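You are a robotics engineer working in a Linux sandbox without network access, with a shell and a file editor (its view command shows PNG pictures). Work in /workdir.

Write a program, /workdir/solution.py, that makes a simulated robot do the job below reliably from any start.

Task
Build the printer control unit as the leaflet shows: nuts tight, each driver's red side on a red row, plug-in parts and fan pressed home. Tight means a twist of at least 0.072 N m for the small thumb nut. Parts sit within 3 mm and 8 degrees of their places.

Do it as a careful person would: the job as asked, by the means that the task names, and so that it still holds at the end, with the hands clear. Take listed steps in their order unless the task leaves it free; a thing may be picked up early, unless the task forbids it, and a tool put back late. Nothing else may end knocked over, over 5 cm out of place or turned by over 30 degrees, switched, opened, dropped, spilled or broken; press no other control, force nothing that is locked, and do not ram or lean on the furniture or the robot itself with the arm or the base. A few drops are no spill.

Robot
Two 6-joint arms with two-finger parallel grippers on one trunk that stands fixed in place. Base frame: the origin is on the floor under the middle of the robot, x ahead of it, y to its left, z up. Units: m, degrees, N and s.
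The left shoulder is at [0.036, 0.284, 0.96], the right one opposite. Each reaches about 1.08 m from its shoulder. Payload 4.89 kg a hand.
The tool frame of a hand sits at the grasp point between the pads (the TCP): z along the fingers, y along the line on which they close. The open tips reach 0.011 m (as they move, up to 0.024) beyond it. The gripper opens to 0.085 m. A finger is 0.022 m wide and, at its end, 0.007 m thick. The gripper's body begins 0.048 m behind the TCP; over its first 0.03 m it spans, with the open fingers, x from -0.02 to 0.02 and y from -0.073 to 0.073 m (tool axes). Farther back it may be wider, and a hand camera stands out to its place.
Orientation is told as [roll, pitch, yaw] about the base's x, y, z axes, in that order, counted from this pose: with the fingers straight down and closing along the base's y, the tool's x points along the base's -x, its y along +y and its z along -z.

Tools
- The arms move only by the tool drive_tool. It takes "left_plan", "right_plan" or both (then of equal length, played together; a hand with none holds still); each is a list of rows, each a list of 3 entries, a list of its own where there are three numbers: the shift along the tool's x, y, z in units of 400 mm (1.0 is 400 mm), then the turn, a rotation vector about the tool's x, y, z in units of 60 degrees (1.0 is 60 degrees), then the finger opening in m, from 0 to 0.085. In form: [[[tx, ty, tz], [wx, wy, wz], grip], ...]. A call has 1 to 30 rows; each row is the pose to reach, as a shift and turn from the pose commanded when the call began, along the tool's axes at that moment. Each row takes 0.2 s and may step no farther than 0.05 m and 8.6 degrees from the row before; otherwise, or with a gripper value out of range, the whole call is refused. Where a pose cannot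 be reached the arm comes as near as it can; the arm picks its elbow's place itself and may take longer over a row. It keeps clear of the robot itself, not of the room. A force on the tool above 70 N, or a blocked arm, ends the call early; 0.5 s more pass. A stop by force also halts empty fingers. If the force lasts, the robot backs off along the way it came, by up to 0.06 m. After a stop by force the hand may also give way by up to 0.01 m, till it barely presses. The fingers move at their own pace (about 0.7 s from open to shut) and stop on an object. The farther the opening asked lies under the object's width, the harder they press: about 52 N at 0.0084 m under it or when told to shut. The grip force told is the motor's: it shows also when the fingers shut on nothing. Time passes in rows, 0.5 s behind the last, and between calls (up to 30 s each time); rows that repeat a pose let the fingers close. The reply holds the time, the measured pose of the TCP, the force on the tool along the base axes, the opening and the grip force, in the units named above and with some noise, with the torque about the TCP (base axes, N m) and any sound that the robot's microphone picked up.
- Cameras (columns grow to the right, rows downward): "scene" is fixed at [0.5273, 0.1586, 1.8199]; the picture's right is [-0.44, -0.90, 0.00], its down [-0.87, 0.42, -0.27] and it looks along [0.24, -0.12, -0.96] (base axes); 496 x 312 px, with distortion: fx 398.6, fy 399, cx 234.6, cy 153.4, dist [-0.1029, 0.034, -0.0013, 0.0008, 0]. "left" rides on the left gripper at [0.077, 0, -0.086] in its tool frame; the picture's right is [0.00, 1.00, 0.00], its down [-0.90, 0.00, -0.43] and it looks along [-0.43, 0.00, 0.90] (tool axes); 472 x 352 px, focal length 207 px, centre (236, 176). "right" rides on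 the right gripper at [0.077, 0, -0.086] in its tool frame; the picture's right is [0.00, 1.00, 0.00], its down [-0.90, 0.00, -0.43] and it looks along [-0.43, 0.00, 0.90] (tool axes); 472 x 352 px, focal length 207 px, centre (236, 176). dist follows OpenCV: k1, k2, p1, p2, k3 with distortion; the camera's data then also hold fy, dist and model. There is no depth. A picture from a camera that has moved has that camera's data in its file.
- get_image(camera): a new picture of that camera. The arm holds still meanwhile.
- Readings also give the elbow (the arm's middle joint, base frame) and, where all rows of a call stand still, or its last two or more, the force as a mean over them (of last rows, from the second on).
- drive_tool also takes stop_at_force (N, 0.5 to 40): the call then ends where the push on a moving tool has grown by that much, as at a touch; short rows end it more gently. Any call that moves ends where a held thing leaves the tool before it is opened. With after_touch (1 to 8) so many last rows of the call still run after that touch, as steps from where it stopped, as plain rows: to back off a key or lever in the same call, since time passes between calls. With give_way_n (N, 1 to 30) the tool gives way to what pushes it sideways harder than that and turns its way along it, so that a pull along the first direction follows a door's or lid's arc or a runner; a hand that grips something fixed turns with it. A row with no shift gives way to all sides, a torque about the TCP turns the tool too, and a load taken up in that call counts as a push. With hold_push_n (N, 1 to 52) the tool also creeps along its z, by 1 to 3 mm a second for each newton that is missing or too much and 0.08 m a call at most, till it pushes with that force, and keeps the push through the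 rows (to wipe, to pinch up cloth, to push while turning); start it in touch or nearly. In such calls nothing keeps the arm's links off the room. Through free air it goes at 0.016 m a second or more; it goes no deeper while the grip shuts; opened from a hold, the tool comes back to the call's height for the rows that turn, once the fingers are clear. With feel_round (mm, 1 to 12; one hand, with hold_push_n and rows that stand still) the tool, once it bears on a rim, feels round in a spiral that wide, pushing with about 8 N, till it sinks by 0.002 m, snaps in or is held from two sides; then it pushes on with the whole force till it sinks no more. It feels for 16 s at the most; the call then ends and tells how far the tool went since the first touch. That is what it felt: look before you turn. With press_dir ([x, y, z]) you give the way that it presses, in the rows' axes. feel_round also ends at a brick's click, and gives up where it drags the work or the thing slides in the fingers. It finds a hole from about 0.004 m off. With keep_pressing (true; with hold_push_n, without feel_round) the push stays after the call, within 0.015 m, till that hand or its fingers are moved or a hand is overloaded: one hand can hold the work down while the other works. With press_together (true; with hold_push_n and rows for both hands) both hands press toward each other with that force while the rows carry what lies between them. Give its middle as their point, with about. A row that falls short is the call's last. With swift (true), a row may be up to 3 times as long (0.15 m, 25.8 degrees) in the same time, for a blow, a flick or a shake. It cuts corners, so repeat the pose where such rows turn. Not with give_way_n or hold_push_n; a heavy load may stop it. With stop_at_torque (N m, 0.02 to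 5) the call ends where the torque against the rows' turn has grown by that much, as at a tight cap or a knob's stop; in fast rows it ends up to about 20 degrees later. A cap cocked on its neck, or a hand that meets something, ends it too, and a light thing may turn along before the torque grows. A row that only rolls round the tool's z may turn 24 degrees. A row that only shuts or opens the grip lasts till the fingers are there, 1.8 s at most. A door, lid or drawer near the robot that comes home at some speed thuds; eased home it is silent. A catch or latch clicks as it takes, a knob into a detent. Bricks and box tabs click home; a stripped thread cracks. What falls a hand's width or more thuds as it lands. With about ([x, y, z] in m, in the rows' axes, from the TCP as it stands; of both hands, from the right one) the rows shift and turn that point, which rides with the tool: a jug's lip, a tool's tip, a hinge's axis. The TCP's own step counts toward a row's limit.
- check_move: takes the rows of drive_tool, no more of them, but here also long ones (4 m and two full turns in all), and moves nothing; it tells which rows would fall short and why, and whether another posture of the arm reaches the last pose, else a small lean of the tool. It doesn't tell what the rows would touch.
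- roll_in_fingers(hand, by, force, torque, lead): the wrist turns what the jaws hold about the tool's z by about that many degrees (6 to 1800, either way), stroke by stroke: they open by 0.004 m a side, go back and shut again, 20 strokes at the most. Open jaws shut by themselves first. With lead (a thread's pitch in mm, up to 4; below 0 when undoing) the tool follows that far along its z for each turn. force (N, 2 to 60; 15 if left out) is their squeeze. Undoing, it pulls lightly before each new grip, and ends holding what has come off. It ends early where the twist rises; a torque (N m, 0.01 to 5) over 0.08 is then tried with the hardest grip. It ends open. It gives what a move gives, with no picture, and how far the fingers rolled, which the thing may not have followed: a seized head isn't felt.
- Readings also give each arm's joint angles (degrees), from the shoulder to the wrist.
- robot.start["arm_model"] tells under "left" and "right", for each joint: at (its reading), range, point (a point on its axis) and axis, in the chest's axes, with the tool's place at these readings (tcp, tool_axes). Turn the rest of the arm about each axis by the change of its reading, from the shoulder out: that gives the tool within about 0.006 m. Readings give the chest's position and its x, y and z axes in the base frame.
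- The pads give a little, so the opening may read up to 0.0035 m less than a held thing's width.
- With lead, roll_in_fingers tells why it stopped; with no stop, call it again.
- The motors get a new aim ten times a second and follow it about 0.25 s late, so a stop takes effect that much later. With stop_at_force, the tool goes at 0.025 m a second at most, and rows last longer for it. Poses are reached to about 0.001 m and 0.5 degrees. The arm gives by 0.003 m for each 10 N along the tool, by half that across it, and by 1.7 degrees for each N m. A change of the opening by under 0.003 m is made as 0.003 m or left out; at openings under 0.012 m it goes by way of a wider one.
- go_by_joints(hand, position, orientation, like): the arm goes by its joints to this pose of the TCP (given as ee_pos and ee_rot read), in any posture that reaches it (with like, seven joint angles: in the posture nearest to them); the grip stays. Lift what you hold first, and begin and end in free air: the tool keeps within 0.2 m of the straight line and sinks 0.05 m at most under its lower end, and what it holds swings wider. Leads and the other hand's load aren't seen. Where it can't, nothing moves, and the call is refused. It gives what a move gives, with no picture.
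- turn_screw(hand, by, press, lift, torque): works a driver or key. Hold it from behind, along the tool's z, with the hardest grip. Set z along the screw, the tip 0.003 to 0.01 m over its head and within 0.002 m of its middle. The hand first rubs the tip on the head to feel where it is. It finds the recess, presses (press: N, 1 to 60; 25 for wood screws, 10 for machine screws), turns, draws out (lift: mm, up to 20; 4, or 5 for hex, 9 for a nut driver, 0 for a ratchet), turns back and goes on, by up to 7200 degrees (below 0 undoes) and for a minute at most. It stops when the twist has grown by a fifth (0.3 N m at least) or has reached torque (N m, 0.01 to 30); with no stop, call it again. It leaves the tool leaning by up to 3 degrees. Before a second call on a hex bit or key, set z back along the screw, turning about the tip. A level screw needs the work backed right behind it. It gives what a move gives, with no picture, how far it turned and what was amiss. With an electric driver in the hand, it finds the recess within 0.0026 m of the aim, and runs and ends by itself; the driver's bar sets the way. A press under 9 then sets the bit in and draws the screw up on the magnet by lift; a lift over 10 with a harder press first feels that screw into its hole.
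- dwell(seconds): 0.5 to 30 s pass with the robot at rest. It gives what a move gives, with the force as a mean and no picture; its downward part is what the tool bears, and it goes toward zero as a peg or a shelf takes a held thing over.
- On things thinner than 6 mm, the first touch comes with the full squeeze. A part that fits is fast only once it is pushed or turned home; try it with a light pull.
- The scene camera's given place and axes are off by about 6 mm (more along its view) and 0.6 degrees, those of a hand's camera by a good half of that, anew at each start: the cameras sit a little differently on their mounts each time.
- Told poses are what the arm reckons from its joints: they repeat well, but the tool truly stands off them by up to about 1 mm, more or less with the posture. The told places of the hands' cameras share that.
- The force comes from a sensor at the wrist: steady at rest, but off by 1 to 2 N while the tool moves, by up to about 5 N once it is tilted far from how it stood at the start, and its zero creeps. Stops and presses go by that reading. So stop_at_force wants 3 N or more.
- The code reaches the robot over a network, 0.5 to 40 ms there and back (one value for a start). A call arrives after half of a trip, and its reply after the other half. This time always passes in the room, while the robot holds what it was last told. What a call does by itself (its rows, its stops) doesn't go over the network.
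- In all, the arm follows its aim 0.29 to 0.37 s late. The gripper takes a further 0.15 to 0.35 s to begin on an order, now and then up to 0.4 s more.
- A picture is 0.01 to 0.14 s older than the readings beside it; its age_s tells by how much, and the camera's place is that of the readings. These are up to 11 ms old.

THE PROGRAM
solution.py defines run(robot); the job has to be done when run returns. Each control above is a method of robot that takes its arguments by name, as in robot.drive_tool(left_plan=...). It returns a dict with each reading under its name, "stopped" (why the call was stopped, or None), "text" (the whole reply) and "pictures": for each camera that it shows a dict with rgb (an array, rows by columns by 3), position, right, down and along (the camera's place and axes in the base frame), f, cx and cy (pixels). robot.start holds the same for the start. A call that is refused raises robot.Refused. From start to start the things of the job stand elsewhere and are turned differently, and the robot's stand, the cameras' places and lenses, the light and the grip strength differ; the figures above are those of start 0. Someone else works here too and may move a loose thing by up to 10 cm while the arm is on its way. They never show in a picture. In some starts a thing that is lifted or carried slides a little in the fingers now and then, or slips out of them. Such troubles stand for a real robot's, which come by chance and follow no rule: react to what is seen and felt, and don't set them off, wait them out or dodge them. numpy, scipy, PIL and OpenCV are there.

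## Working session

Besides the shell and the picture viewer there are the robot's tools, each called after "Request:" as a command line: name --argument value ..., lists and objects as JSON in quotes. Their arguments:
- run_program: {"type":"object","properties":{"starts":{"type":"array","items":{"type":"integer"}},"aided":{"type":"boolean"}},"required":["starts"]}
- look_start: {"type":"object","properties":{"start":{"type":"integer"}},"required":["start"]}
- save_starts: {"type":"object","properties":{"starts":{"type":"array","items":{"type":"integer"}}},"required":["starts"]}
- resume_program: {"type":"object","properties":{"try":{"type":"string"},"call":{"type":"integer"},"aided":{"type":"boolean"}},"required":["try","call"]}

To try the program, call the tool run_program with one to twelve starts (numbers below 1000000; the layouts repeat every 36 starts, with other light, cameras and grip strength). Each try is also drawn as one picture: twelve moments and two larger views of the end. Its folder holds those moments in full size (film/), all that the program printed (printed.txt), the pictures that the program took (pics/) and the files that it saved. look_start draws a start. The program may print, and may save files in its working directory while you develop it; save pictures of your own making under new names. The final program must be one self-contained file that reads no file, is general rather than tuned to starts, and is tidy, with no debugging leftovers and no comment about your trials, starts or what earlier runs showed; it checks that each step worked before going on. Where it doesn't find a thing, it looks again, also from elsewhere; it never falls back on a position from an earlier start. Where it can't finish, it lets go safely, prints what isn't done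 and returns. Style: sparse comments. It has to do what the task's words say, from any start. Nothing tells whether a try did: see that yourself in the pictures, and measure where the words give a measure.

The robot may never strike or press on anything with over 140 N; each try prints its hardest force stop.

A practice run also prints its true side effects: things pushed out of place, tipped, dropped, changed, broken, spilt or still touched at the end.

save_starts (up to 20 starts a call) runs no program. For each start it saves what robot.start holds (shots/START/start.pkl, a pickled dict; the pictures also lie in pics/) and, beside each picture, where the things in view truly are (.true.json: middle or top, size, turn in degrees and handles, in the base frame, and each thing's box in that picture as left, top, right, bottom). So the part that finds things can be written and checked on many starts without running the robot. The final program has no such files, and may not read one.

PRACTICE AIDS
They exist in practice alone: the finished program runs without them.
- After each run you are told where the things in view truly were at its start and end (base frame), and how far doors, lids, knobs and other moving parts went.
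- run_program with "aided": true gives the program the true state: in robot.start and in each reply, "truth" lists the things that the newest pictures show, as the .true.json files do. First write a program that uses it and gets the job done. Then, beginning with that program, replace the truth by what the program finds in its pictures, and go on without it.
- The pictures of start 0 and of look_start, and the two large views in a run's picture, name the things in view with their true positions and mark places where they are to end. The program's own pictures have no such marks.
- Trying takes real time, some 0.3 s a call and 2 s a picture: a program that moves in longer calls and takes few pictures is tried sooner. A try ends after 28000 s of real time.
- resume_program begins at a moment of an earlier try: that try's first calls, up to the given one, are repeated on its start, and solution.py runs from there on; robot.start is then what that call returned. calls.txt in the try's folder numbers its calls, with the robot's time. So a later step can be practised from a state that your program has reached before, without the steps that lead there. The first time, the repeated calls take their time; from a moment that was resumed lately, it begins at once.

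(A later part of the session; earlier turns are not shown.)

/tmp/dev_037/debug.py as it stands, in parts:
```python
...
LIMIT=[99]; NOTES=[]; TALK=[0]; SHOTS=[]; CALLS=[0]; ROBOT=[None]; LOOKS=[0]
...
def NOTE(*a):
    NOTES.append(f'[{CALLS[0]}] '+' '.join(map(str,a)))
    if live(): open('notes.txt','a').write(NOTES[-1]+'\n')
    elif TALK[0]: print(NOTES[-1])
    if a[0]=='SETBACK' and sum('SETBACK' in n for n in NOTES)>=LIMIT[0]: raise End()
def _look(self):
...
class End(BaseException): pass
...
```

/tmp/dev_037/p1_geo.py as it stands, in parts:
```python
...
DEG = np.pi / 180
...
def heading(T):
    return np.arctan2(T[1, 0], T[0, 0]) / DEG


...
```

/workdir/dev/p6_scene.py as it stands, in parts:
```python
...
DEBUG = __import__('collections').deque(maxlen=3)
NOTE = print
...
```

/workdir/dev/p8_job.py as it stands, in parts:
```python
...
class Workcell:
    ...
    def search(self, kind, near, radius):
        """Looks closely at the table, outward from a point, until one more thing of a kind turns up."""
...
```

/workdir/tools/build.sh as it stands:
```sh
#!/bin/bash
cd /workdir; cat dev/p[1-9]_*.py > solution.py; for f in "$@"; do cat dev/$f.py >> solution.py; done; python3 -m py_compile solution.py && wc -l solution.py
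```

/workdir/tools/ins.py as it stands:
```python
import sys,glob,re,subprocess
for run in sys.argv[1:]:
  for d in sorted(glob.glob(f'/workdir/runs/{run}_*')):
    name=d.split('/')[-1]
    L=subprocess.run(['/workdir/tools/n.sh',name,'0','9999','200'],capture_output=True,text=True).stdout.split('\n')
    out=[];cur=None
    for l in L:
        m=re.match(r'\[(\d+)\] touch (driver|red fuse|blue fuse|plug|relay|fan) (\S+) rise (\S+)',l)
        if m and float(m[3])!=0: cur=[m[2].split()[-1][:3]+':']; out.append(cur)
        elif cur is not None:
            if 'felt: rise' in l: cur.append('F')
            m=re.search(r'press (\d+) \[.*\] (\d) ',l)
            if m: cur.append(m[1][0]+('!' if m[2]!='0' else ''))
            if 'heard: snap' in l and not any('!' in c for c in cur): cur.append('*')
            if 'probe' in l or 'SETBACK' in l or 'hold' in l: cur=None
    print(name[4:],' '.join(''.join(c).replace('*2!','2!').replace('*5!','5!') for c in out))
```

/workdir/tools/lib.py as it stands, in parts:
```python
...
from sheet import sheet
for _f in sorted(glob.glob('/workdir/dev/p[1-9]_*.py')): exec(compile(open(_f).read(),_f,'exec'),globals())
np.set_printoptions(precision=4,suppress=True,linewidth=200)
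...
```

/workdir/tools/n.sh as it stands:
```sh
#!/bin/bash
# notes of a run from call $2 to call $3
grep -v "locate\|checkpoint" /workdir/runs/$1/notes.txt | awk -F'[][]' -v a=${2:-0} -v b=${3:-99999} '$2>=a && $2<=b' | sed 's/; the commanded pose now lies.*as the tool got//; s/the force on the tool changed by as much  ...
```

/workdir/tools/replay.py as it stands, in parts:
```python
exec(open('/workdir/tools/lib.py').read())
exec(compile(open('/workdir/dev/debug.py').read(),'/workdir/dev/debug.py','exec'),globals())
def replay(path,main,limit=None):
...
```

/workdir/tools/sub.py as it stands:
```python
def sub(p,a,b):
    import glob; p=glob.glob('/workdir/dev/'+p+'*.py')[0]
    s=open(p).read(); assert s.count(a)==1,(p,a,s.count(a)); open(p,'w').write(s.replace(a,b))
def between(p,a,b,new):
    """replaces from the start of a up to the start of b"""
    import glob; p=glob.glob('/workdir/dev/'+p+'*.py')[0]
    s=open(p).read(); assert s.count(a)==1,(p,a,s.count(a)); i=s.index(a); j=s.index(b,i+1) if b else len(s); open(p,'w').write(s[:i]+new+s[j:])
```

Request:
resume_program --try "037_start49" --call 567

```text
start 49: the program ran to its end; ended at 1869 s after 47 calls; force stops 0; side effects: none; picture: runs/038_start49/film.png
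truly, at the start (base frame, m): power supply middle [0.91, 0.05, 0.758], turned -90.0 degrees; printer mainboard middle [0.951, -0.208, 0.747], turned -87.0 degrees; nylon standoff middle [0.901, 0.43, 0.736], turned -121.0 degrees; nylon standoff middle [0.789, 0.26, 0.736], turned -86.0 degrees; nylon standoff middle [0.747, 0.116, 0.736], turned -57.0 degrees; nylon standoff middle [0.74, 0.244, 0.736], turned -100.0 degrees; small thumb nut middle [0.993, -0.007, 0.736], turned -46.0 degrees; small thumb nut middle [0.858, -0.142, 0.736], turned -59.0 degrees; small thumb nut middle [0.719, 0.165, 0.736], turned -119.0 degrees; small thumb nut middle [0.783, -0.25, 0.736], turned 6.0 degrees; stepper driver middle [0.769, 0.387, 0.737], turned -48.0 degrees; stepper driver middle [0.882, 0.502, 0.737], turned -138.0 degrees; stepper driver middle [0.785, 0.305, 0.737], turned -140.0 degrees; stepper driver middle [0.868, 0.281, 0.74], turned -136.0 degrees; red fuse middle [0.841, 0.149, 0.732], turned -27.0 degrees; blue fuse middle [0.841, 0.079, 0.732], turned -32.0 degrees
truly, at the end (base frame, m): power supply middle [0.776, -0.019, 0.758], turned -91.0 degrees; printer mainboard middle [0.776, -0.02, 0.783], turned -92.0 degrees; nylon standoff middle [0.797, 0.059, 0.772], turned -87.0 degrees; nylon standoff middle [0.759, 0.06, 0.772], turned 4.0 degrees; small thumb nut middle [0.793, -0.099, 0.785], turned -47.0 degrees; small thumb nut middle [0.755, -0.098, 0.785], turned -91.0 degrees; small thumb nut middle [0.759, 0.06, 0.786], turned -144.0 degrees; small thumb nut middle [0.797, 0.059, 0.786], turned -5.0 degrees; stepper driver middle [0.791, -0.007, 0.793], turned -92.0 degrees; stepper driver middle [0.79, -0.033, 0.793], turned -92.0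 degrees; stepper driver middle [0.789, -0.059, 0.793], turned -92.0 degrees; red fuse middle [0.763, 0.031, 0.791], turned 88.0 degrees; blue fuse middle [0.762, 0.008, 0.791], turned 88.0 degrees; yellow relay middle [0.768, 0.204, 0.737], turned -89.0 degrees; green terminal plug middle [0.985, 0.248, 0.736], turned -160.0 degrees; green terminal plug middle [0.846, 0.237, 0.736], turned -97.0 degrees
0 setbacks; done 15
```

```bash
cd /workdir; cut -c1-170 runs/038_start49/notes.txt; python3 tools/ins.py 037 2>/dev/null | cut -c1-260 | tail -70
```

```text
[0] === slot 14
[9] descent blue fuse pass lowest True touched True early -0.7 [-0.2  0.3  1. ]
[11] grip width 4.3 of 3.9
[14] hold blue fuse 2 q 0.42 0.42 moved [-0.8  0.2 -0.4] [ 2.5 -0.3 -0. ] w 4.3
[17] taker q 0.70 support 41 [-0.6 -0.1 -0.4] [ 0.  -0.1 -0.2] short 0.0
[19] handover touched False [ 0.4 -0.3  0.3] width 5.6 of 5.2 [-0.5 -0.4  1.3] [-2.1 -0.2  0.4]
[24] hold blue fuse 4 q 0.54 0.54 moved [-0.6  0.2 -0.2] [-1.6 -0.3  0. ] w 5.3
[26] ('locate', 'board', 0.7310025114331895, 294.85664639671194, (0.3062814238169591, 0.041223495758211576))
[28] ('locate', 'board', 0.7228470371197593, 279.32820667330225, (0.3631432603672546, 0.05123377079723962))
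[31] touch blue fuse -2.2 rise 6.3 [ 0.3 -0.2]
[35] touch blue fuse 0.0 rise 4.9 [-0.1 -0.3]
[36]    | drive_tool  ['heard: snap']
[36]    press 25 [-5.2 -2.3 23.1] 1 818.8
[42] probe blue fuse 0.0
[43]    press 25 [-6.1 -2.6 24.3] 0 824.0
[44]    press 50 [-7.6 -3.1 49.6] 0 823.8
[46] pressed -0.3 [-0.3  0.3  0.9]
[47] == checkpoint 14 call 47 t 1868.8
[47] memory MB 139 cpu 3
start46 dri:*F dri:2! dri:2*F dri:2F25! fus:2! fus:F2! plu:2! plu:2! rel:F25! fan:2F25!
start47 dri:*F dri:2F25! dri:F25! dri:*F fus:*F fus:2! plu:2! plu:*F rel:2! fan:2F25!
start49 dri:2! dri:2F25! dri:2! dri:2! fus:2!
start51 dri:2! dri:F25! dri:2! dri:*F fus:2! fus:*F plu:*F plu:F2! rel:F2! fan:2F25!
```

```bash
cd /workdir && cat > tools/final.py <<'E'
import glob,re,ast,sys
src=''.join(open(f).read() for f in sorted(glob.glob('/workdir/dev/p[1-9]_*.py')))
lines=[l for l in src.split('\n') if not re.match(r'\s*(NOTE\(|NOTE =|DEBUG)',l)]
out=re.sub(r'\n{4,}','\n\n\n','\n'.join(lines)).rstrip()+'\n'
tree=ast.parse(out); assert not re.search('NOTE|DEBUG|traceback|\.number',out)
names=[n.id for n in ast.walk(tree) if isinstance(n,ast.Name) and isinstance(n.ctx,ast.Load)]+[n.attr for n in ast.walk(tree) if isinstance(n,ast.Attribute) and isinstance(n.ctx,ast.Load)]
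for n in ast.walk(tree):
    if isinstance(n,(ast.FunctionDef,ast.ClassDef)) and n.name not in names and not n.name.startswith('__') and n.name!='run': print('unused def',n.name)
    if isinstance(n,ast.FunctionDef):
        used={m.id for m in ast.walk(n) if isinstance(m,ast.Name) and isinstance(m.ctx,ast.Load)}
        for v in {m.id for m in ast.walk(n) if isinstance(m,ast.Name) and isinstance(m.ctx,ast.Store)}|{a.arg for a in n.args.args}:
            if v not in used and v not in('_','self'): print('unused',v,'in',n.name)
    if isinstance(n,ast.Attribute) and isinstance(n.ctx,ast.Store) and n.attr not in names: print('unused attr',n.attr)
for n in tree.body:
    for m in ast.walk(n) if isinstance(n,ast.Assign) else ():
        if isinstance(m,ast.Name) and isinstance(m.ctx,ast.Store) and m.id not in names: print('unused const',m.id)
    for a in n.names if isinstance(n,(ast.Import,ast.ImportFrom)) else ():
        if (a.asname or a.name) not in names: print('unused import',a.name)
print(len(lines),'lines; longest',max(map(len,lines)),'over 130:',sum(len(l)>130 for l in lines))
open(sys.argv[1],'w').write(out)
E
python3 tools/final.py /tmp/final.py; cat dev/p1_geo.py dev/p2_shape.py
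```

```text
unused def heading
unused grasp in uses
unused thing in uses
2444 lines; longest 147 over 130: 27
"""Builds the printer control unit: standoffs, mainboard, nuts, drivers, fuses, relay, plugs, fan."""
import contextlib
import functools
import itertools
import time

import cv2
import numpy as np
from scipy.spatial.transform import Rotation

MM = 0.001
DEG = np.pi / 180
X, Y, Z = np.eye(3)
HANDS = ('left', 'right')


# ---------------------------------------------------------------- geometry

def unit(v):
    return v / np.maximum(np.linalg.norm(v, axis=-1, keepdims=True), 1e-12)


def rot(vector):
    return cv2.Rodrigues(np.array(vector, float))[0]


def rotvec(R):
    return Rotation.from_matrix(R[:3, :3]).as_rotvec()


def frame(p=(0, 0, 0), R=None):
    T = np.eye(4)
    T[:3, 3] = p
    if R is not None:
        T[:3, :3] = R[:3, :3]
    return T


def spin(axis, degrees):
    return frame(R=rot(axis * degrees * DEG))


def inv(T):
    return np.linalg.inv(T)


def apply(T, points):
    return np.asarray(points) @ T[:3, :3].T + T[:3, 3]


def shifted(T, by):
    return frame(by) @ T


def nudged(T, step):
    """T shifted by step[:3] and turned about its own origin by step[3:], in the outer axes."""
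    return frame(T[:3, 3] + step[:3], rot(step[3:6]) @ T[:3, :3])


def axes(y, z):
    return np.stack([np.cross(y, z), y, z], 1)


def gap(A, B):
    """Distance in mm and angle in degrees between two poses."""
    return np.linalg.norm(A[:3, 3] - B[:3, 3]) / MM, np.linalg.norm(rotvec(inv(A) @ B)) / DEG


def heading(T):
    return np.arctan2(T[1, 0], T[0, 0]) / DEG


DOWN = np.diag([-1.0, 1.0, -1.0])


def downward(p, yaw=0.0, pitch=0.0):
    return frame(p, rot(Z * yaw * DEG) @ rot(Y * pitch * DEG) @ DOWN)


# ---------------------------------------------------------------- shapes

SIGNS = ('red', 'blue', 'green', 'warm', 'orange', 'bright', 'dark', 'odd')
COLOURS = {  # typical look, the sign in a picture that speaks for it, how much that counts, and the level it must reach
    'table': ((125, 125, 125), 'odd', 0, 0), 'case': ((124, 124, 124), 'odd', 0, 0), 'deck': ((85, 85, 85), 'odd', 0, 0),
    'red': ((200, 50, 55), 'red', 1, 0.4), 'blue': ((40, 95, 200), 'blue', 1, 0.4),
    'green': ((60, 190, 100), 'green', 1, 0.5), 'yellow': ((215, 185, 45), 'warm', 1, 0.5),
    'brass': ((170, 125, 35), 'warm', 1, 0.5), 'pins': ((170, 125, 35), 'warm', 0.6, 0.15),
    'gold': ((220, 205, 130), 'warm', 1, 0.5), 'orange': ((215, 110, 45), 'orange', 1, 0.5),
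    'pcb': ((30, 90, 70), 'green', 0.2, 0.4), 'white': ((130, 130, 130), 'bright', 1, 0.45),
    'pale': ((200, 200, 200), 'odd', 0, 0), 'dull': ((60, 60, 60), 'odd', 0, 0),
    'steel': ((125, 125, 125), 'odd', 0.4, 0.4),
    'black': ((40, 40, 40), 'dark', 0.5, 0.25), 'hole': ((15, 15, 15), 'dark', 0.6, 0.3)}
TINT = {name: i for i, name in enumerate(COLOURS)}
LOOK_OF, SAY_OF, BAR_OF = (np.array([colour[k] for colour in COLOURS.values()], np.float32) for k in (0, 2, 3))
SIGN_OF = np.array([SIGNS.index(colour[1]) for colour in COLOURS.values()])


def box(colour, x, y, sx, sy, z0, z1, bevel=0.0, trust=1.0, sides=4):
    return TINT[colour], (x - sx / 2, y - sy / 2, z0), (x + sx / 2, y + sy / 2, z1), bevel, trust, sides


def rod(colour, x, y, d, z0, z1, trust=1.0):
    return box(colour, x, y, d, d, z0, z1, trust=trust, sides=28)


def sphere(count):
    z, turn = np.linspace(-1, 1, 2 * count + 1)[1::2], np.arange(count) * np.pi * (3 - 5 ** 0.5)
    return np.stack([np.sqrt(1 - z * z) * np.cos(turn), np.sqrt(1 - z * z) * np.sin(turn), z], 1)


DIRECTIONS = sphere(240)


class Shape:
    """Boxes and upright cylinders, given in mm. trust tells how well a solid's outline shows."""

    def __init__(self, solids):
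        self.solids = list(solids)
        self.tint, lo, hi, bevel, self.trust, sides = (np.array(c) for c in zip(*self.solids))
        self.round, self.bevel = sides > 4, bevel * MM
        self.mid, self.half = (lo + hi) / 2 * MM, (hi - lo) / 2 * MM
        self.centre, self.extent = (hi.max(0) + lo.min(0)) / 2 * MM, (hi.max(0) - lo.min(0)) / 2 * MM
        edges = []
        for i, n in enumerate(sides):
            half, a = self.half[i] - self.bevel[i], np.arange(n) * 2 * np.pi / n
            normal = np.stack([np.cos(a), np.sin(a), 0 * a], 1)
            after = np.roll(normal, -1, 0)
            ring = self.mid[i] + (normal + after) / (1 + np.cos(2 * np.pi / n)) * half
            before, up, ups = np.roll(ring, 1, 0), Z * half[2], np.tile(Z, (n, 1))
            for group in ((ring - up, ring + up, normal, after), (before + up, ring + up, normal, ups),
                          (before - up, ring - up, normal, -ups)):
                edges.append(np.hstack(group + (np.full((n, 1), i),)))
        edges = np.vstack(edges)
        self.corners, self.edges = edges[:, :3], edges[self.trust[edges[:, 12].astype(int)] > 0]
        self.radius = np.linalg.norm(self.corners - self.centre, axis=1).max() + bevel.max() * MM

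    def cast(self, eye, rays):
        """Distance along each ray to the first solid, and that solid's number."""
        rays = np.where(np.abs(rays) < 1e-9, 1e-9, rays).astype(np.float32)
        near, far = np.float32(0), np.float32(np.inf)
        for k in range(3):
            centre = np.outer(1 / rays[:, k], (self.mid[:, k] - eye[k]).astype(np.float32))
            span = np.outer(1 / np.abs(rays[:, k]), self.half[:, k].astype(np.float32))
            near, far = np.maximum(near, centre - span), np.minimum(far, centre + span)
        if self.round.any():
            r = self.round
            to, flat = self.mid[r, :2] - eye[:2], rays[:, :2].astype(float)
            size = (flat ** 2).sum(1, keepdims=True)
            centre = flat @ to.T / size
            span = centre ** 2 - ((to ** 2).sum(1) - self.half[r, 0] ** 2) / size
            span = np.sign(span) * np.sqrt(np.abs(span))
            near[:, r], far[:, r] = np.maximum(near[:, r], centre - span), np.minimum(far[:, r], centre + span)
        near[(near > far) | (near <= 0)] = np.inf
        return near.min(1), near.argmin(1)

    def distance(self, points):
        """Signed distance of each point from the shape."""
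        q = np.abs(points[..., None, :] - self.mid) - self.half
        if self.round.any():
            r = self.round
            q[..., r, 0] = np.linalg.norm(q[..., r, :2] + self.half[r, :2], axis=-1) - self.half[r, 0]
            q[..., r, 1] = -1
        return (np.linalg.norm(np.maximum(q, 0), axis=-1) + np.minimum(q.max(-1), 0)).min(-1)

    def outline(self, eye, spacing):
        """Points on the solids' outlines as seen from eye: place, outward direction, solid, weight."""
        a, b, n1, n2 = (self.edges[:, k:k + 3] for k in (0, 3, 6, 9))
        solid, sight = self.edges[:, 12].astype(int), eye - a
        pick = np.flatnonzero(((sight * n1).sum(1) > self.bevel[solid]) != ((sight * n2).sum(1) > self.bevel[solid]))
        length = np.linalg.norm(unit(a - eye) - unit(b - eye), axis=1)[pick] / spacing
        count = np.maximum(np.round(length), 1).astype(int)
        edge = np.repeat(pick, count)
        part = (np.arange(count.sum()) - np.repeat(count.cumsum() - count, count) + 0.5) / np.repeat(count, count)
        points = a[edge] + (b - a)[edge] * part[:, None]
        out = unit(np.cross((b - a)[edge], points - eye))
        out *= np.sign((out * (n1 + n2)[edge]).sum(1, keepdims=True))
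        solid = solid[edge]
        weight = np.repeat(length / count, count) * self.trust[solid]
        return points + out * self.bevel[solid, None], out, solid, weight

    def patches(self, spacing):
        """The open surface in small patches: middles, normals, areas in mm2 and solids."""
        groups = []
        for i, (mid, half) in enumerate(zip(self.mid, self.half)):
            ticks = [(np.arange(n) + 0.5) * 2 / n - 1 for n in np.ceil(2 * half / spacing).astype(int)]
            for k, side in itertools.product((2,) if self.round[i] else range(3), (-1, 1)):
                grid = np.array(list(itertools.product(*ticks[:k], [side], *ticks[k + 1:])))
                area = 4 * half.prod() / half[k] / len(grid)
                grid = grid[(np.linalg.norm(grid[:, :2], axis=1) < 1) | ~self.round[i]]
                groups.append((mid + grid * half, np.eye(3)[k] * side, area, i))
            if self.round[i]:
                count = 3 * len(ticks[0])
                grid = np.array([(np.cos(a), np.sin(a), z) for a in np.arange(count) * 2 * np.pi / count for z in ticks[2]])
                groups.append((mid + grid * half, grid * (1, 1, 0), 4 * np.pi * half[0] * half[2] / len(grid), i))
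        table = np.vstack([np.hstack([p, np.broadcast_to(n, p.shape), np.tile((area / MM ** 2, i), (len(p), 1))])
                           for p, n, area, i in groups])
        table = table[(self.distance(table[:, :3] + table[:, 3:6] * 1e-5) > 0) & (table[:, 6] > 0.5)]
        return table[:, :3], table[:, 3:6], table[:, 6], table[:, 7].astype(int)

    def dots(self):
        """Points all over the surface, edges included."""
        groups, spacing = [], np.clip(self.radius / 10, 3 * MM, 6 * MM)
        for mid, half, is_round in zip(self.mid, self.half, self.round):
            grid = np.array(list(itertools.product(*(np.linspace(-1, 1, int(2 * h / spacing) + 2) for h in half))))
            grid = grid[np.abs(grid).max(1) == 1]
            if is_round:
                grid[:, :2] /= np.maximum(np.linalg.norm(grid[:, :2], axis=1, keepdims=True), 1)
            if half.min() > 0.2 * MM:
                groups.append(mid + grid * half)
        return np.vstack(groups)

    def skin(self):
        """The patches of telling colours: middles, normals, colours, and what each counts from each direction."""
        points, normals, area, solid = self.patches(np.clip(self.radius / 9, 1.6 * MM, 4.5 * MM))
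        say = SAY_OF[self.tint[solid]] * area
        points, normals, tint, say = (a[say > 0] for a in (points, normals, self.tint[solid], say))
        counts = []
        for direction in DIRECTIONS:
            eye = self.centre + direction * 0.8
            visible = self.cast(eye, unit(points - eye))[0] > np.linalg.norm(points - eye, axis=1) - 0.1 * MM
            counts.append(say * visible * np.maximum(normals @ direction, 0))
        return points.astype(np.float32), normals.astype(np.float32), tint, np.array(counts, np.float32)

/workdir/tools/final.py:5: SyntaxWarning: invalid escape sequence '\.'
  tree=ast.parse(out); assert not re.search('NOTE|DEBUG|traceback|\.number',out)
```

```bash
cd /workdir && cat > /tmp/e.py <<'E'
exec(open('/workdir/tools/sub.py').read())
between('p1',"def heading(T):","DOWN = ","")
s=open('/workdir/dev/debug.py').read()
s=s.replace("    if a[0]=='SETBACK' and sum('SETBACK' in n for n in NOTES)>=LIMIT[0]: raise End()","    if a[0]=='SETBACK' and (sum('SETBACK' in n for n in NOTES)>=LIMIT[0] or sum('Missing' in n for n in NOTES)>=3): raise End()\ndef heading(T): return np.arctan2(T[1,0],T[0,0])/DEG")
open('/workdir/dev/debug.py','w').write(s)
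E
python3 /tmp/e.py; sed -i "s/assert not re.search('NOTE/assert not re.search(r'NOTE/" tools/final.py; python3 tools/final.py /tmp/final.py; tools/build.sh debug g5; rm -rf /tmp/dev_039; cp -r dev /tmp/dev_039; nproc
```

```text
unused thing in uses
unused grasp in uses
2440 lines; longest 147 over 130: 27
2551 solution.py
2
```

Request:
run_program --starts '[53,55,56,57,58,59]'

```text
start 53: the program ran to its end; ended at 2288 s after 805 calls; force stops 0; side effects: none; picture: runs/039_start53/film.png
truly, at the start (base frame, m): power supply middle [0.85, -0.065, 0.758], turned -91.0 degrees; printer mainboard middle [0.903, -0.302, 0.747], turned -110.0 degrees; nylon standoff middle [0.76, 0.31, 0.736], turned -25.0 degrees; nylon standoff middle [0.737, -0.055, 0.736], turned 146.0 degrees; nylon standoff middle [0.941, 0.035, 0.736], turned 46.0 degrees; nylon standoff middle [0.713, 0.137, 0.736], turned 138.0 degrees; small thumb nut middle [0.679, -0.072, 0.736], turned -23.0 degrees; small thumb nut middle [0.744, -0.377, 0.736], turned 35.0 degrees; small thumb nut middle [0.829, -0.426, 0.736], turned -4.0 degrees; small thumb nut middle [0.808, -0.317, 0.736], turned -174.0 degrees; stepper driver middle [0.714, 0.199, 0.737], turned -93.0 degrees; stepper driver middle [0.87, 0.361, 0.737], turned -15.0 degrees; stepper driver middle [0.727, 0.07, 0.737], turned 67.0 degrees; stepper driver middle [0.826, 0.406, 0.737], turned -89.0 degrees; red fuse middle [0.728, 0.351, 0.732], turned 11.0 degrees; blue fuse middle [0.915, 0.233, 0.737], turned 170.0 degrees
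truly, at the end (base frame, m): power supply middle [0.82, -0.054, 0.758], turned -93.0 degrees; printer mainboard middle [0.82, -0.053, 0.783], turned -93.0 degrees; nylon standoff middle [0.835, -0.133, 0.772], turned 21.0 degrees; nylon standoff middle [0.797, -0.131, 0.772], turned 124.0 degrees; small thumb nut middle [0.805, 0.026, 0.785], turned 43.0 degrees; small thumb nut middle [0.843, 0.024, 0.785], turned 60.0 degrees; small thumb nut middle [0.835, -0.133, 0.785], turned 15.0 degrees; small thumb nut middle [0.797, -0.132, 0.785], turned -112.0 degrees; stepper driver middle [0.833, -0.093, 0.793], turned -93.0 degrees; stepper driver middle [0.834, -0.067, 0.793], turned -94.0 degrees; stepper driver middle [0.836, -0.041, 0.793], turned -93.0 degrees; blue fuse middle [0.807, -0.025, 0.791], turned 87.0 degrees; yellow relay middle [0.804, -0.052, 0.795], turned 86.0 degrees; green terminal plug middle [0.802, -0.079, 0.791], turned 86.0 degrees; green terminal plug middle [0.8, -0.103, 0.792], turned 84.0 degrees; orange fan bridge middle [0.82, -0.054, 0.796], turned -93.0 degrees
The control unit is built.
0 setbacks; done 19

start 55: the program ran to its end; ended at 2117 s after 774 calls; force stops 0; side effects: none; picture: runs/039_start55/film.png
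truly, at the start (base frame, m): power supply middle [0.839, 0.1, 0.758], turned 169.0 degrees; printer mainboard middle [0.923, -0.232, 0.747], turned -91.0 degrees; nylon standoff middle [0.751, 0.352, 0.736], turned 81.0 degrees; nylon standoff middle [0.745, 0.39, 0.736], turned -13.0 degrees; nylon standoff middle [0.919, 0.435, 0.736], turned -77.0 degrees; nylon standoff middle [0.784, 0.373, 0.736], turned -100.0 degrees; small thumb nut middle [0.747, -0.256, 0.736], turned 161.0 degrees; small thumb nut middle [0.816, -0.057, 0.736], turned -18.0 degrees; small thumb nut middle [0.853, -0.087, 0.736], turned -21.0 degrees; small thumb nut middle [0.851, -0.296, 0.736], turned -19.0 degrees; stepper driver middle [0.79, 0.281, 0.737], turned 129.0 degrees; stepper driver middle [0.938, 0.289, 0.737], turned 168.0 degrees; stepper driver middle [0.667, 0.259, 0.737], turned 87.0 degrees; stepper driver middle [0.771, -0.001, 0.737], turned 87.0 degrees; red fuse middle [0.75, 0.458, 0.732], turned 95.0 degrees; blue fuse middle [0.924, 0.374, 0.732], turned -158.0 degrees
truly, at the end (base frame, m): power supply middle [0.758, 0.086, 0.758], turned 171.0 degrees; printer mainboard middle [0.758, 0.086, 0.783], turned 170.0 degrees; small thumb nut middle [0.833, 0.054, 0.785], turned 179.0 degrees; small thumb nut middle [0.839, 0.092, 0.785], turned 43.0 degrees; small thumb nut middle [0.683, 0.117, 0.785], turned -14.0 degrees; small thumb nut middle [0.677, 0.08, 0.785], turned 8.0 degrees; stepper driver middle [0.743, 0.074, 0.793], turned 171.0 degrees; stepper driver middle [0.717, 0.079, 0.793], turned 170.0 degrees; stepper driver middle [0.768, 0.07, 0.793], turned 170.0 degrees; stepper driver middle [0.794, 0.066, 0.793], turned 170.0 degrees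; red fuse middle [0.81, 0.093, 0.791], turned -10.0 degrees; blue fuse middle [0.787, 0.097, 0.791], turned -9.0 degrees; yellow relay middle [0.761, 0.103, 0.795], turned -9.0 degrees; green terminal plug middle [0.71, 0.111, 0.791], turned -9.0 degrees; green terminal plug middle [0.734, 0.108, 0.791], turned 171.0 degrees; orange fan bridge middle [0.758, 0.086, 0.796], turned 171.0 degrees
The control unit is built.
1 setbacks; done 19

start 56: the program ran to its end; ended at 2381 s after 870 calls; force stops 0; side effects: none; picture: runs/039_start56/film.png
truly, at the start (base frame, m): power supply middle [0.925, -0.161, 0.758], turned -94.0 degrees; printer mainboard middle [0.847, -0.441, 0.747], turned -105.0 degrees; nylon standoff middle [0.935, 0.234, 0.736], turned -58.0 degrees; nylon standoff middle [0.81, -0.034, 0.736], turned 79.0 degrees; nylon standoff middle [0.764, -0.104, 0.736], turned -167.0 degrees; nylon standoff middle [0.724, 0.244, 0.736], turned 165.0 degrees; small thumb nut middle [0.804, -0.153, 0.736], turned -87.0 degrees; small thumb nut middle [0.726, -0.252, 0.736], turned 141.0 degrees; small thumb nut middle [0.724, -0.148, 0.736], turned 159.0 degrees; small thumb nut middle [0.916, -0.311, 0.736], turned -81.0 degrees; stepper driver middle [0.782, 0.183, 0.737], turned -32.0 degrees; stepper driver middle [0.826, 0.061, 0.737], turned -21.0 degrees; stepper driver middle [0.808, 0.136, 0.737], turned 168.0 degrees; stepper driver middle [0.757, 0.099, 0.737], turned -42.0 degrees; red fuse middle [0.75, -0.074, 0.732], turned -27.0 degrees; blue fuse middle [0.814, -0.102, 0.732], turned -123.0 degrees
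truly, at the end (base frame, m): power supply middle [0.898, -0.21, 0.758], turned -94.0 degrees; printer mainboard middle [0.898, -0.21, 0.783], turned -94.0 degrees; nylon standoff middle [0.922, -0.133, 0.772], turned 64.0 degrees; nylon standoff middle [0.884, -0.13, 0.772], turned -91.0 degrees; small thumb nut middle [0.922, -0.132, 0.785], turned -70.0 degrees; small thumb nut middle [0.911, -0.29, 0.785], turned 113.0 degrees; small thumb nut middle [0.873, -0.287, 0.785], turned 122.0 degrees; small thumb nut middle [0.884, -0.13, 0.785], turned -165.0 degrees; stepper driver middle [0.909, -0.251, 0.793], turned -94.0 degrees; stepper driver middle [0.915, -0.173, 0.793], turned -94.0 degrees; green terminal plug middle [0.877, -0.26, 0.791], turned 86.0 degrees; green terminal plug middle [0.879, -0.236, 0.792], turned 86.0 degrees; orange fan bridge middle [0.898, -0.21, 0.796], turned 86.0 degrees; large thumb nut middle [0.77, 0.46, 0.737], turned -90.0 degrees; black crank handle middle [0.78, 0.4, 0.743], turned -90.0 degrees; large thumb nut middle [0.77, 0.52, 0.737], turned -90.0 degrees
The control unit is built.
3 setbacks; done 19

start 57: the program ran to its end; ended at 2270 s after 838 calls; force stops 0; side effects: none; picture: runs/039_start57/film.png
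truly, at the start (base frame, m): power supply middle [0.86, 0.05, 0.758], turned -90.0 degrees; printer mainboard middle [0.909, -0.235, 0.747], turned -75.0 degrees; nylon standoff middle [0.825, -0.113, 0.736], turned -130.0 degrees; nylon standoff middle [0.697, -0.025, 0.736], turned -15.0 degrees; nylon standoff middle [0.668, 0.362, 0.736], turned -37.0 degrees; nylon standoff middle [0.698, 0.3, 0.736], turned 94.0 degrees; small thumb nut middle [0.949, -0.109, 0.736], turned -36.0 degrees; small thumb nut middle [0.795, -0.256, 0.736], turned 68.0 degrees; small thumb nut middle [0.775, -0.342, 0.736], turned -69.0 degrees; small thumb nut middle [0.827, -0.172, 0.736], turned 141.0 degrees; stepper driver middle [0.676, 0.187, 0.737], turned 157.0 degrees; stepper driver middle [0.939, 0.254, 0.737], turned 102.0 degrees; stepper driver middle [0.764, 0.039, 0.737], turned 28.0 degrees; stepper driver middle [0.76, 0.193, 0.737], turned 63.0 degrees; red fuse middle [0.759, 0.285, 0.732], turned -92.0 degrees; blue fuse middle [0.834, 0.181, 0.732], turned -21.0 degrees
truly, at the end (base frame, m): power supply middle [0.802, 0.038, 0.758], turned -90.0 degrees; printer mainboard middle [0.803, 0.038, 0.783], turned -91.0 degrees; nylon standoff middle [0.822, 0.117, 0.772], turned -31.0 degrees; small thumb nut middle [0.821, -0.041, 0.785], turned -41.0 degrees; small thumb nut middle [0.821, 0.117, 0.785], turned 111.0 degrees; small thumb nut middle [0.783, -0.041, 0.785], turned -122.0 degrees; small thumb nut middle [0.783, 0.117, 0.785], turned 153.0 degrees; stepper driver middle [0.817, -0.001, 0.793], turned -91.0 degrees; stepper driver middle [0.818, 0.076, 0.793], turned -90.0 degrees; green terminal plug middle [0.785, -0.013, 0.791], turned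 90.0 degrees; green terminal plug middle [0.786, 0.011, 0.791], turned 90.0 degrees; orange fan bridge middle [0.802, 0.038, 0.796], turned 90.0 degrees; black crank handle middle [0.73, 0.6, 0.743], turned -90.0 degrees; blue bobbin middle [0.81, 0.6, 0.746], turned -90.0 degrees; grey parts caddy middle [0.866, 0.3, 0.737], turned -90.0 degrees; red hand wheel middle [0.81, 0.7, 0.743], turned -90.0 degrees
The control unit is built.
3 setbacks; done 19

start 58: the program ran to its end; ended at 2282 s after 852 calls; force stops 0; side effects: none; picture: runs/039_start58/film.png
truly, at the start (base frame, m): power supply middle [0.782, 0.046, 0.758], turned 176.0 degrees; printer mainboard middle [0.91, -0.18, 0.747], turned -83.0 degrees; nylon standoff middle [0.712, 0.164, 0.736], turned -82.0 degrees; nylon standoff middle [0.919, 0.153, 0.736], turned 138.0 degrees; nylon standoff middle [0.667, 0.166, 0.736], turned 40.0 degrees; nylon standoff middle [0.697, 0.371, 0.736], turned -89.0 degrees; small thumb nut middle [0.665, -0.217, 0.736], turned 10.0 degrees; small thumb nut middle [0.646, 0.035, 0.736], turned 4.0 degrees; small thumb nut middle [0.84, -0.186, 0.736], turned 138.0 degrees; stepper driver middle [0.932, 0.098, 0.737], turned 103.0 degrees; stepper driver middle [0.91, 0.201, 0.737], turned 174.0 degrees; stepper driver middle [0.705, 0.303, 0.737], turned -22.0 degrees; stepper driver middle [0.725, 0.203, 0.737], turned 29.0 degrees; red fuse middle [0.749, 0.304, 0.732], turned -178.0 degrees; blue fuse middle [0.781, 0.185, 0.732], turned 59.0 degrees; yellow relay middle [0.841, 0.164, 0.737], turned -161.0 degrees
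truly, at the end (base frame, m): power supply middle [0.757, 0.03, 0.758], turned 175.0 degrees; printer mainboard middle [0.757, 0.03, 0.783], turned 175.0 degrees; small thumb nut middle [0.837, 0.043, 0.786], turned 171.0 degrees; small thumb nut middle [0.677, 0.018, 0.785], turned -4.0 degrees; small thumb nut middle [0.68, 0.055, 0.785], turned 61.0 degrees; small thumb nut middle [0.834, 0.005, 0.785], turned 135.0 degrees; stepper driver middle [0.743, 0.017, 0.793], turned 175.0 degrees; stepper driver middle [0.717, 0.02, 0.793], turned 175.0 degrees; stepper driver middle [0.768, 0.015, 0.793], turned 175.0 degrees; red fuse middle [0.808, 0.041, 0.791], turned -5.0 degrees; blue fuse middle [0.785, 0.043, 0.791], turned -5.0 degrees; yellow relay middle [0.758, 0.047, 0.795], turned -5.0 degrees; green terminal plug middle [0.707, 0.052, 0.791], turned 175.0 degrees; green terminal plug middle [0.731, 0.05, 0.791], turned 175.0 degrees; orange fan bridge middle [0.757, 0.03, 0.796], turned -5.0 degrees; blue bobbin middle [0.81, 0.6, 0.746], turned -90.0 degrees
The control unit is built.
6 setbacks; done 19

start 59: the program ran to its end; ended at 2336 s after 822 calls; force stops 0; side effects: none; picture: runs/039_start59/film.png
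truly, at the start (base frame, m): power supply middle [0.79, -0.226, 0.758], turned 94.0 degrees; printer mainboard middle [0.925, -0.402, 0.747], turned -98.0 degrees; nylon standoff middle [0.651, -0.351, 0.736], turned 29.0 degrees; nylon standoff middle [0.881, -0.179, 0.736], turned -174.0 degrees; nylon standoff middle [0.705, -0.054, 0.736], turned -151.0 degrees; nylon standoff middle [0.896, -0.233, 0.736], turned 143.0 degrees; small thumb nut middle [0.673, -0.421, 0.736], turned -8.0 degrees; small thumb nut middle [0.685, -0.55, 0.736], turned -2.0 degrees; small thumb nut middle [0.662, -0.211, 0.736], turned 92.0 degrees; small thumb nut middle [0.895, -0.543, 0.736], turned -176.0 degrees; stepper driver middle [0.805, 0.204, 0.737], turned -101.0 degrees; stepper driver middle [0.926, 0.168, 0.737], turned -178.0 degrees; stepper driver middle [0.753, 0.196, 0.737], turned -78.0 degrees; stepper driver middle [0.777, 0.079, 0.737], turned 141.0 degrees; red fuse middle [0.922, -0.09, 0.732], turned -6.0 degrees; blue fuse middle [0.732, 0.006, 0.732], turned -170.0 degrees
truly, at the end (base frame, m): power supply middle [0.748, -0.145, 0.758], turned 94.0 degrees; printer mainboard middle [0.748, -0.144, 0.783], turned 93.0 degrees; nylon standoff middle [0.735, -0.225, 0.772], turned 128.0 degrees; small thumb nut middle [0.762, -0.065, 0.785], turned 47.0 degrees; small thumb nut middle [0.724, -0.067, 0.785], turned -3.0 degrees; small thumb nut middle [0.772, -0.222, 0.785], turned 64.0 degrees; small thumb nut middle [0.734, -0.225, 0.786], turned -153.0 degrees; stepper driver middle [0.735, -0.158, 0.793], turned 93.0 degrees; stepper driver middle [0.732, -0.106, 0.793], turned 93.0 degrees; stepper driver middle [0.737, -0.184, 0.793],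 turned 93.0 degrees; stepper driver middle [0.733, -0.132, 0.793], turned 93.0 degrees; red fuse middle [0.767, -0.193, 0.791], turned 93.0 degrees; blue fuse middle [0.765, -0.17, 0.791], turned 93.0 degrees; yellow relay middle [0.766, -0.143, 0.795], turned 93.0 degrees; green terminal plug middle [0.763, -0.092, 0.792], turned -87.0 degrees; orange fan bridge middle [0.748, -0.145, 0.796], turned -86.0 degrees
The control unit is built.
5 setbacks; done 19
```

```bash
cd /workdir; ls; ls runs | tail -20; grep -hE "SETBACK|lost|gone" runs/039_start*/notes.txt | cut -c1-220
```

```text
__pycache__
dev
pics
runs
shots
solution.py
start0
tools
v
031_start51
031_start52
032_start46
033_start44
033_start50
034_start50
035_start50
036_start44
036_start50
037_start46
037_start47
037_start49
037_start51
038_start49
039_start53
039_start55
039_start56
039_start57
039_start58
039_start59
[544] SETBACK blue fuse Setback('the fingers did not get hold of it') take 
[509] SETBACK red fuse Setback('the fingers did not get hold of it') take 
[550] SETBACK red fuse Setback('the fingers did not get hold of it') take 
[560] SETBACK red fuse Setback('the fingers did not get hold of it') take 
[567] SETBACK blue fuse Setback('the fingers did not get hold of it') take 
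[576] SETBACK blue fuse Setback('the fingers did not get hold of it') take 
[585] SETBACK blue fuse Setback('the fingers did not get hold of it') take 
[41] SETBACK None Setback('the left arm did not arrive: stopped in row 15 (left hand): the held thing left the tool; the commanded pose is now the measured one') travel 
[43] lost nut
[386] SETBACK driver Setback('the fingers did not get hold of it') take 
[567] SETBACK blue fuse Setback('the left arm did not arrive: stopped in row 11 (left hand): the held thing left the tool; the commanded pose is now the measured one') travel 
[568] lost blue fuse
[579] SETBACK blue fuse Setback('the left arm did not arrive: stopped in row 8 (left hand): the held thing left the tool; the commanded pose is now the measured one') travel 
[580] lost blue fuse
[788] SETBACK fan Setback('the right arm did not arrive: stopped in row 12 (right hand): the held thing left the tool; the commanded pose is now the measured one') travel 
[789] lost fan
[799] SETBACK fan Setback('the right arm did not arrive: stopped in row 11 (right hand): the held thing left the tool; the commanded pose is now the measured one') travel 
[800] lost fan
[746] SETBACK fan Setback('there is no way to take hold of it') pick 
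[747] SETBACK fan Setback('there is no way to take hold of it') pick 
[747] SETBACK fan Setback('there is no way to take hold of it') pick 
[747] SETBACK fan Setback('there is no way to take hold of it') pick 
[747] SETBACK fan Setback('there is no way to take hold of it') pick 
```

```bash
cd /workdir; for d in runs/039_start*; do echo $d; grep -hE "SETBACK|lost|gone" $d/notes.txt | cut -c1-120; done; cat tools/n.sh; wc -l dev/p*.py
```

```text
runs/039_start53
runs/039_start55
[544] SETBACK blue fuse Setback('the fingers did not get hold of it') take 
runs/039_start56
[509] SETBACK red fuse Setback('the fingers did not get hold of it') take 
[550] SETBACK red fuse Setback('the fingers did not get hold of it') take 
[560] SETBACK red fuse Setback('the fingers did not get hold of it') take 
runs/039_start57
[567] SETBACK blue fuse Setback('the fingers did not get hold of it') take 
[576] SETBACK blue fuse Setback('the fingers did not get hold of it') take 
[585] SETBACK blue fuse Setback('the fingers did not get hold of it') take 
runs/039_start58
[41] SETBACK None Setback('the left arm did not arrive: stopped in row 15 (left hand): the held thing left the tool; the
[43] lost nut
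[386] SETBACK driver Setback('the fingers did not get hold of it') take 
[567] SETBACK blue fuse Setback('the left arm did not arrive: stopped in row 11 (left hand): the held thing left the too
[568] lost blue fuse
[579] SETBACK blue fuse Setback('the left arm did not arrive: stopped in row 8 (left hand): the held thing left the tool
[580] lost blue fuse
[788] SETBACK fan Setback('the right arm did not arrive: stopped in row 12 (right hand): the held thing left the tool; t
[789] lost fan
[799] SETBACK fan Setback('the right arm did not arrive: stopped in row 11 (right hand): the held thing left the tool; t
[800] lost fan
runs/039_start59
[746] SETBACK fan Setback('there is no way to take hold of it') pick 
[747] SETBACK fan Setback('there is no way to take hold of it') pick 
[747] SETBACK fan Setback('there is no way to take hold of it') pick 
[747] SETBACK fan Setback('there is no way to take hold of it') pick 
[747] SETBACK fan Setback('there is no way to take hold of it') pick 
#!/bin/bash
# notes of a run from call $2 to call $3
grep -v "locate\|checkpoint" /workdir/runs/$1/notes.txt | awk -F'[][]' -v a=${2:-0} -v b=${3:-99999} '$2>=a && $2<=b' | sed 's/; the commanded pose now lies.*as the tool got//; s/the force on the tool changed by as much as was asked/touch/; s/ (left hand)//; s/ (right hand)//; s/drive_tool //' | cut -c1-${4:-170}
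    75 dev/p1_geo.py
   147 dev/p2_shape.py
   142 dev/p3_models.py
   290 dev/p4_vision.py
   190 dev/p5_arm.py
   441 dev/p6_scene.py
   118 dev/p7_grasps.py
   628 dev/p8_job.py
   442 dev/p9_build.py
  2473 total
```

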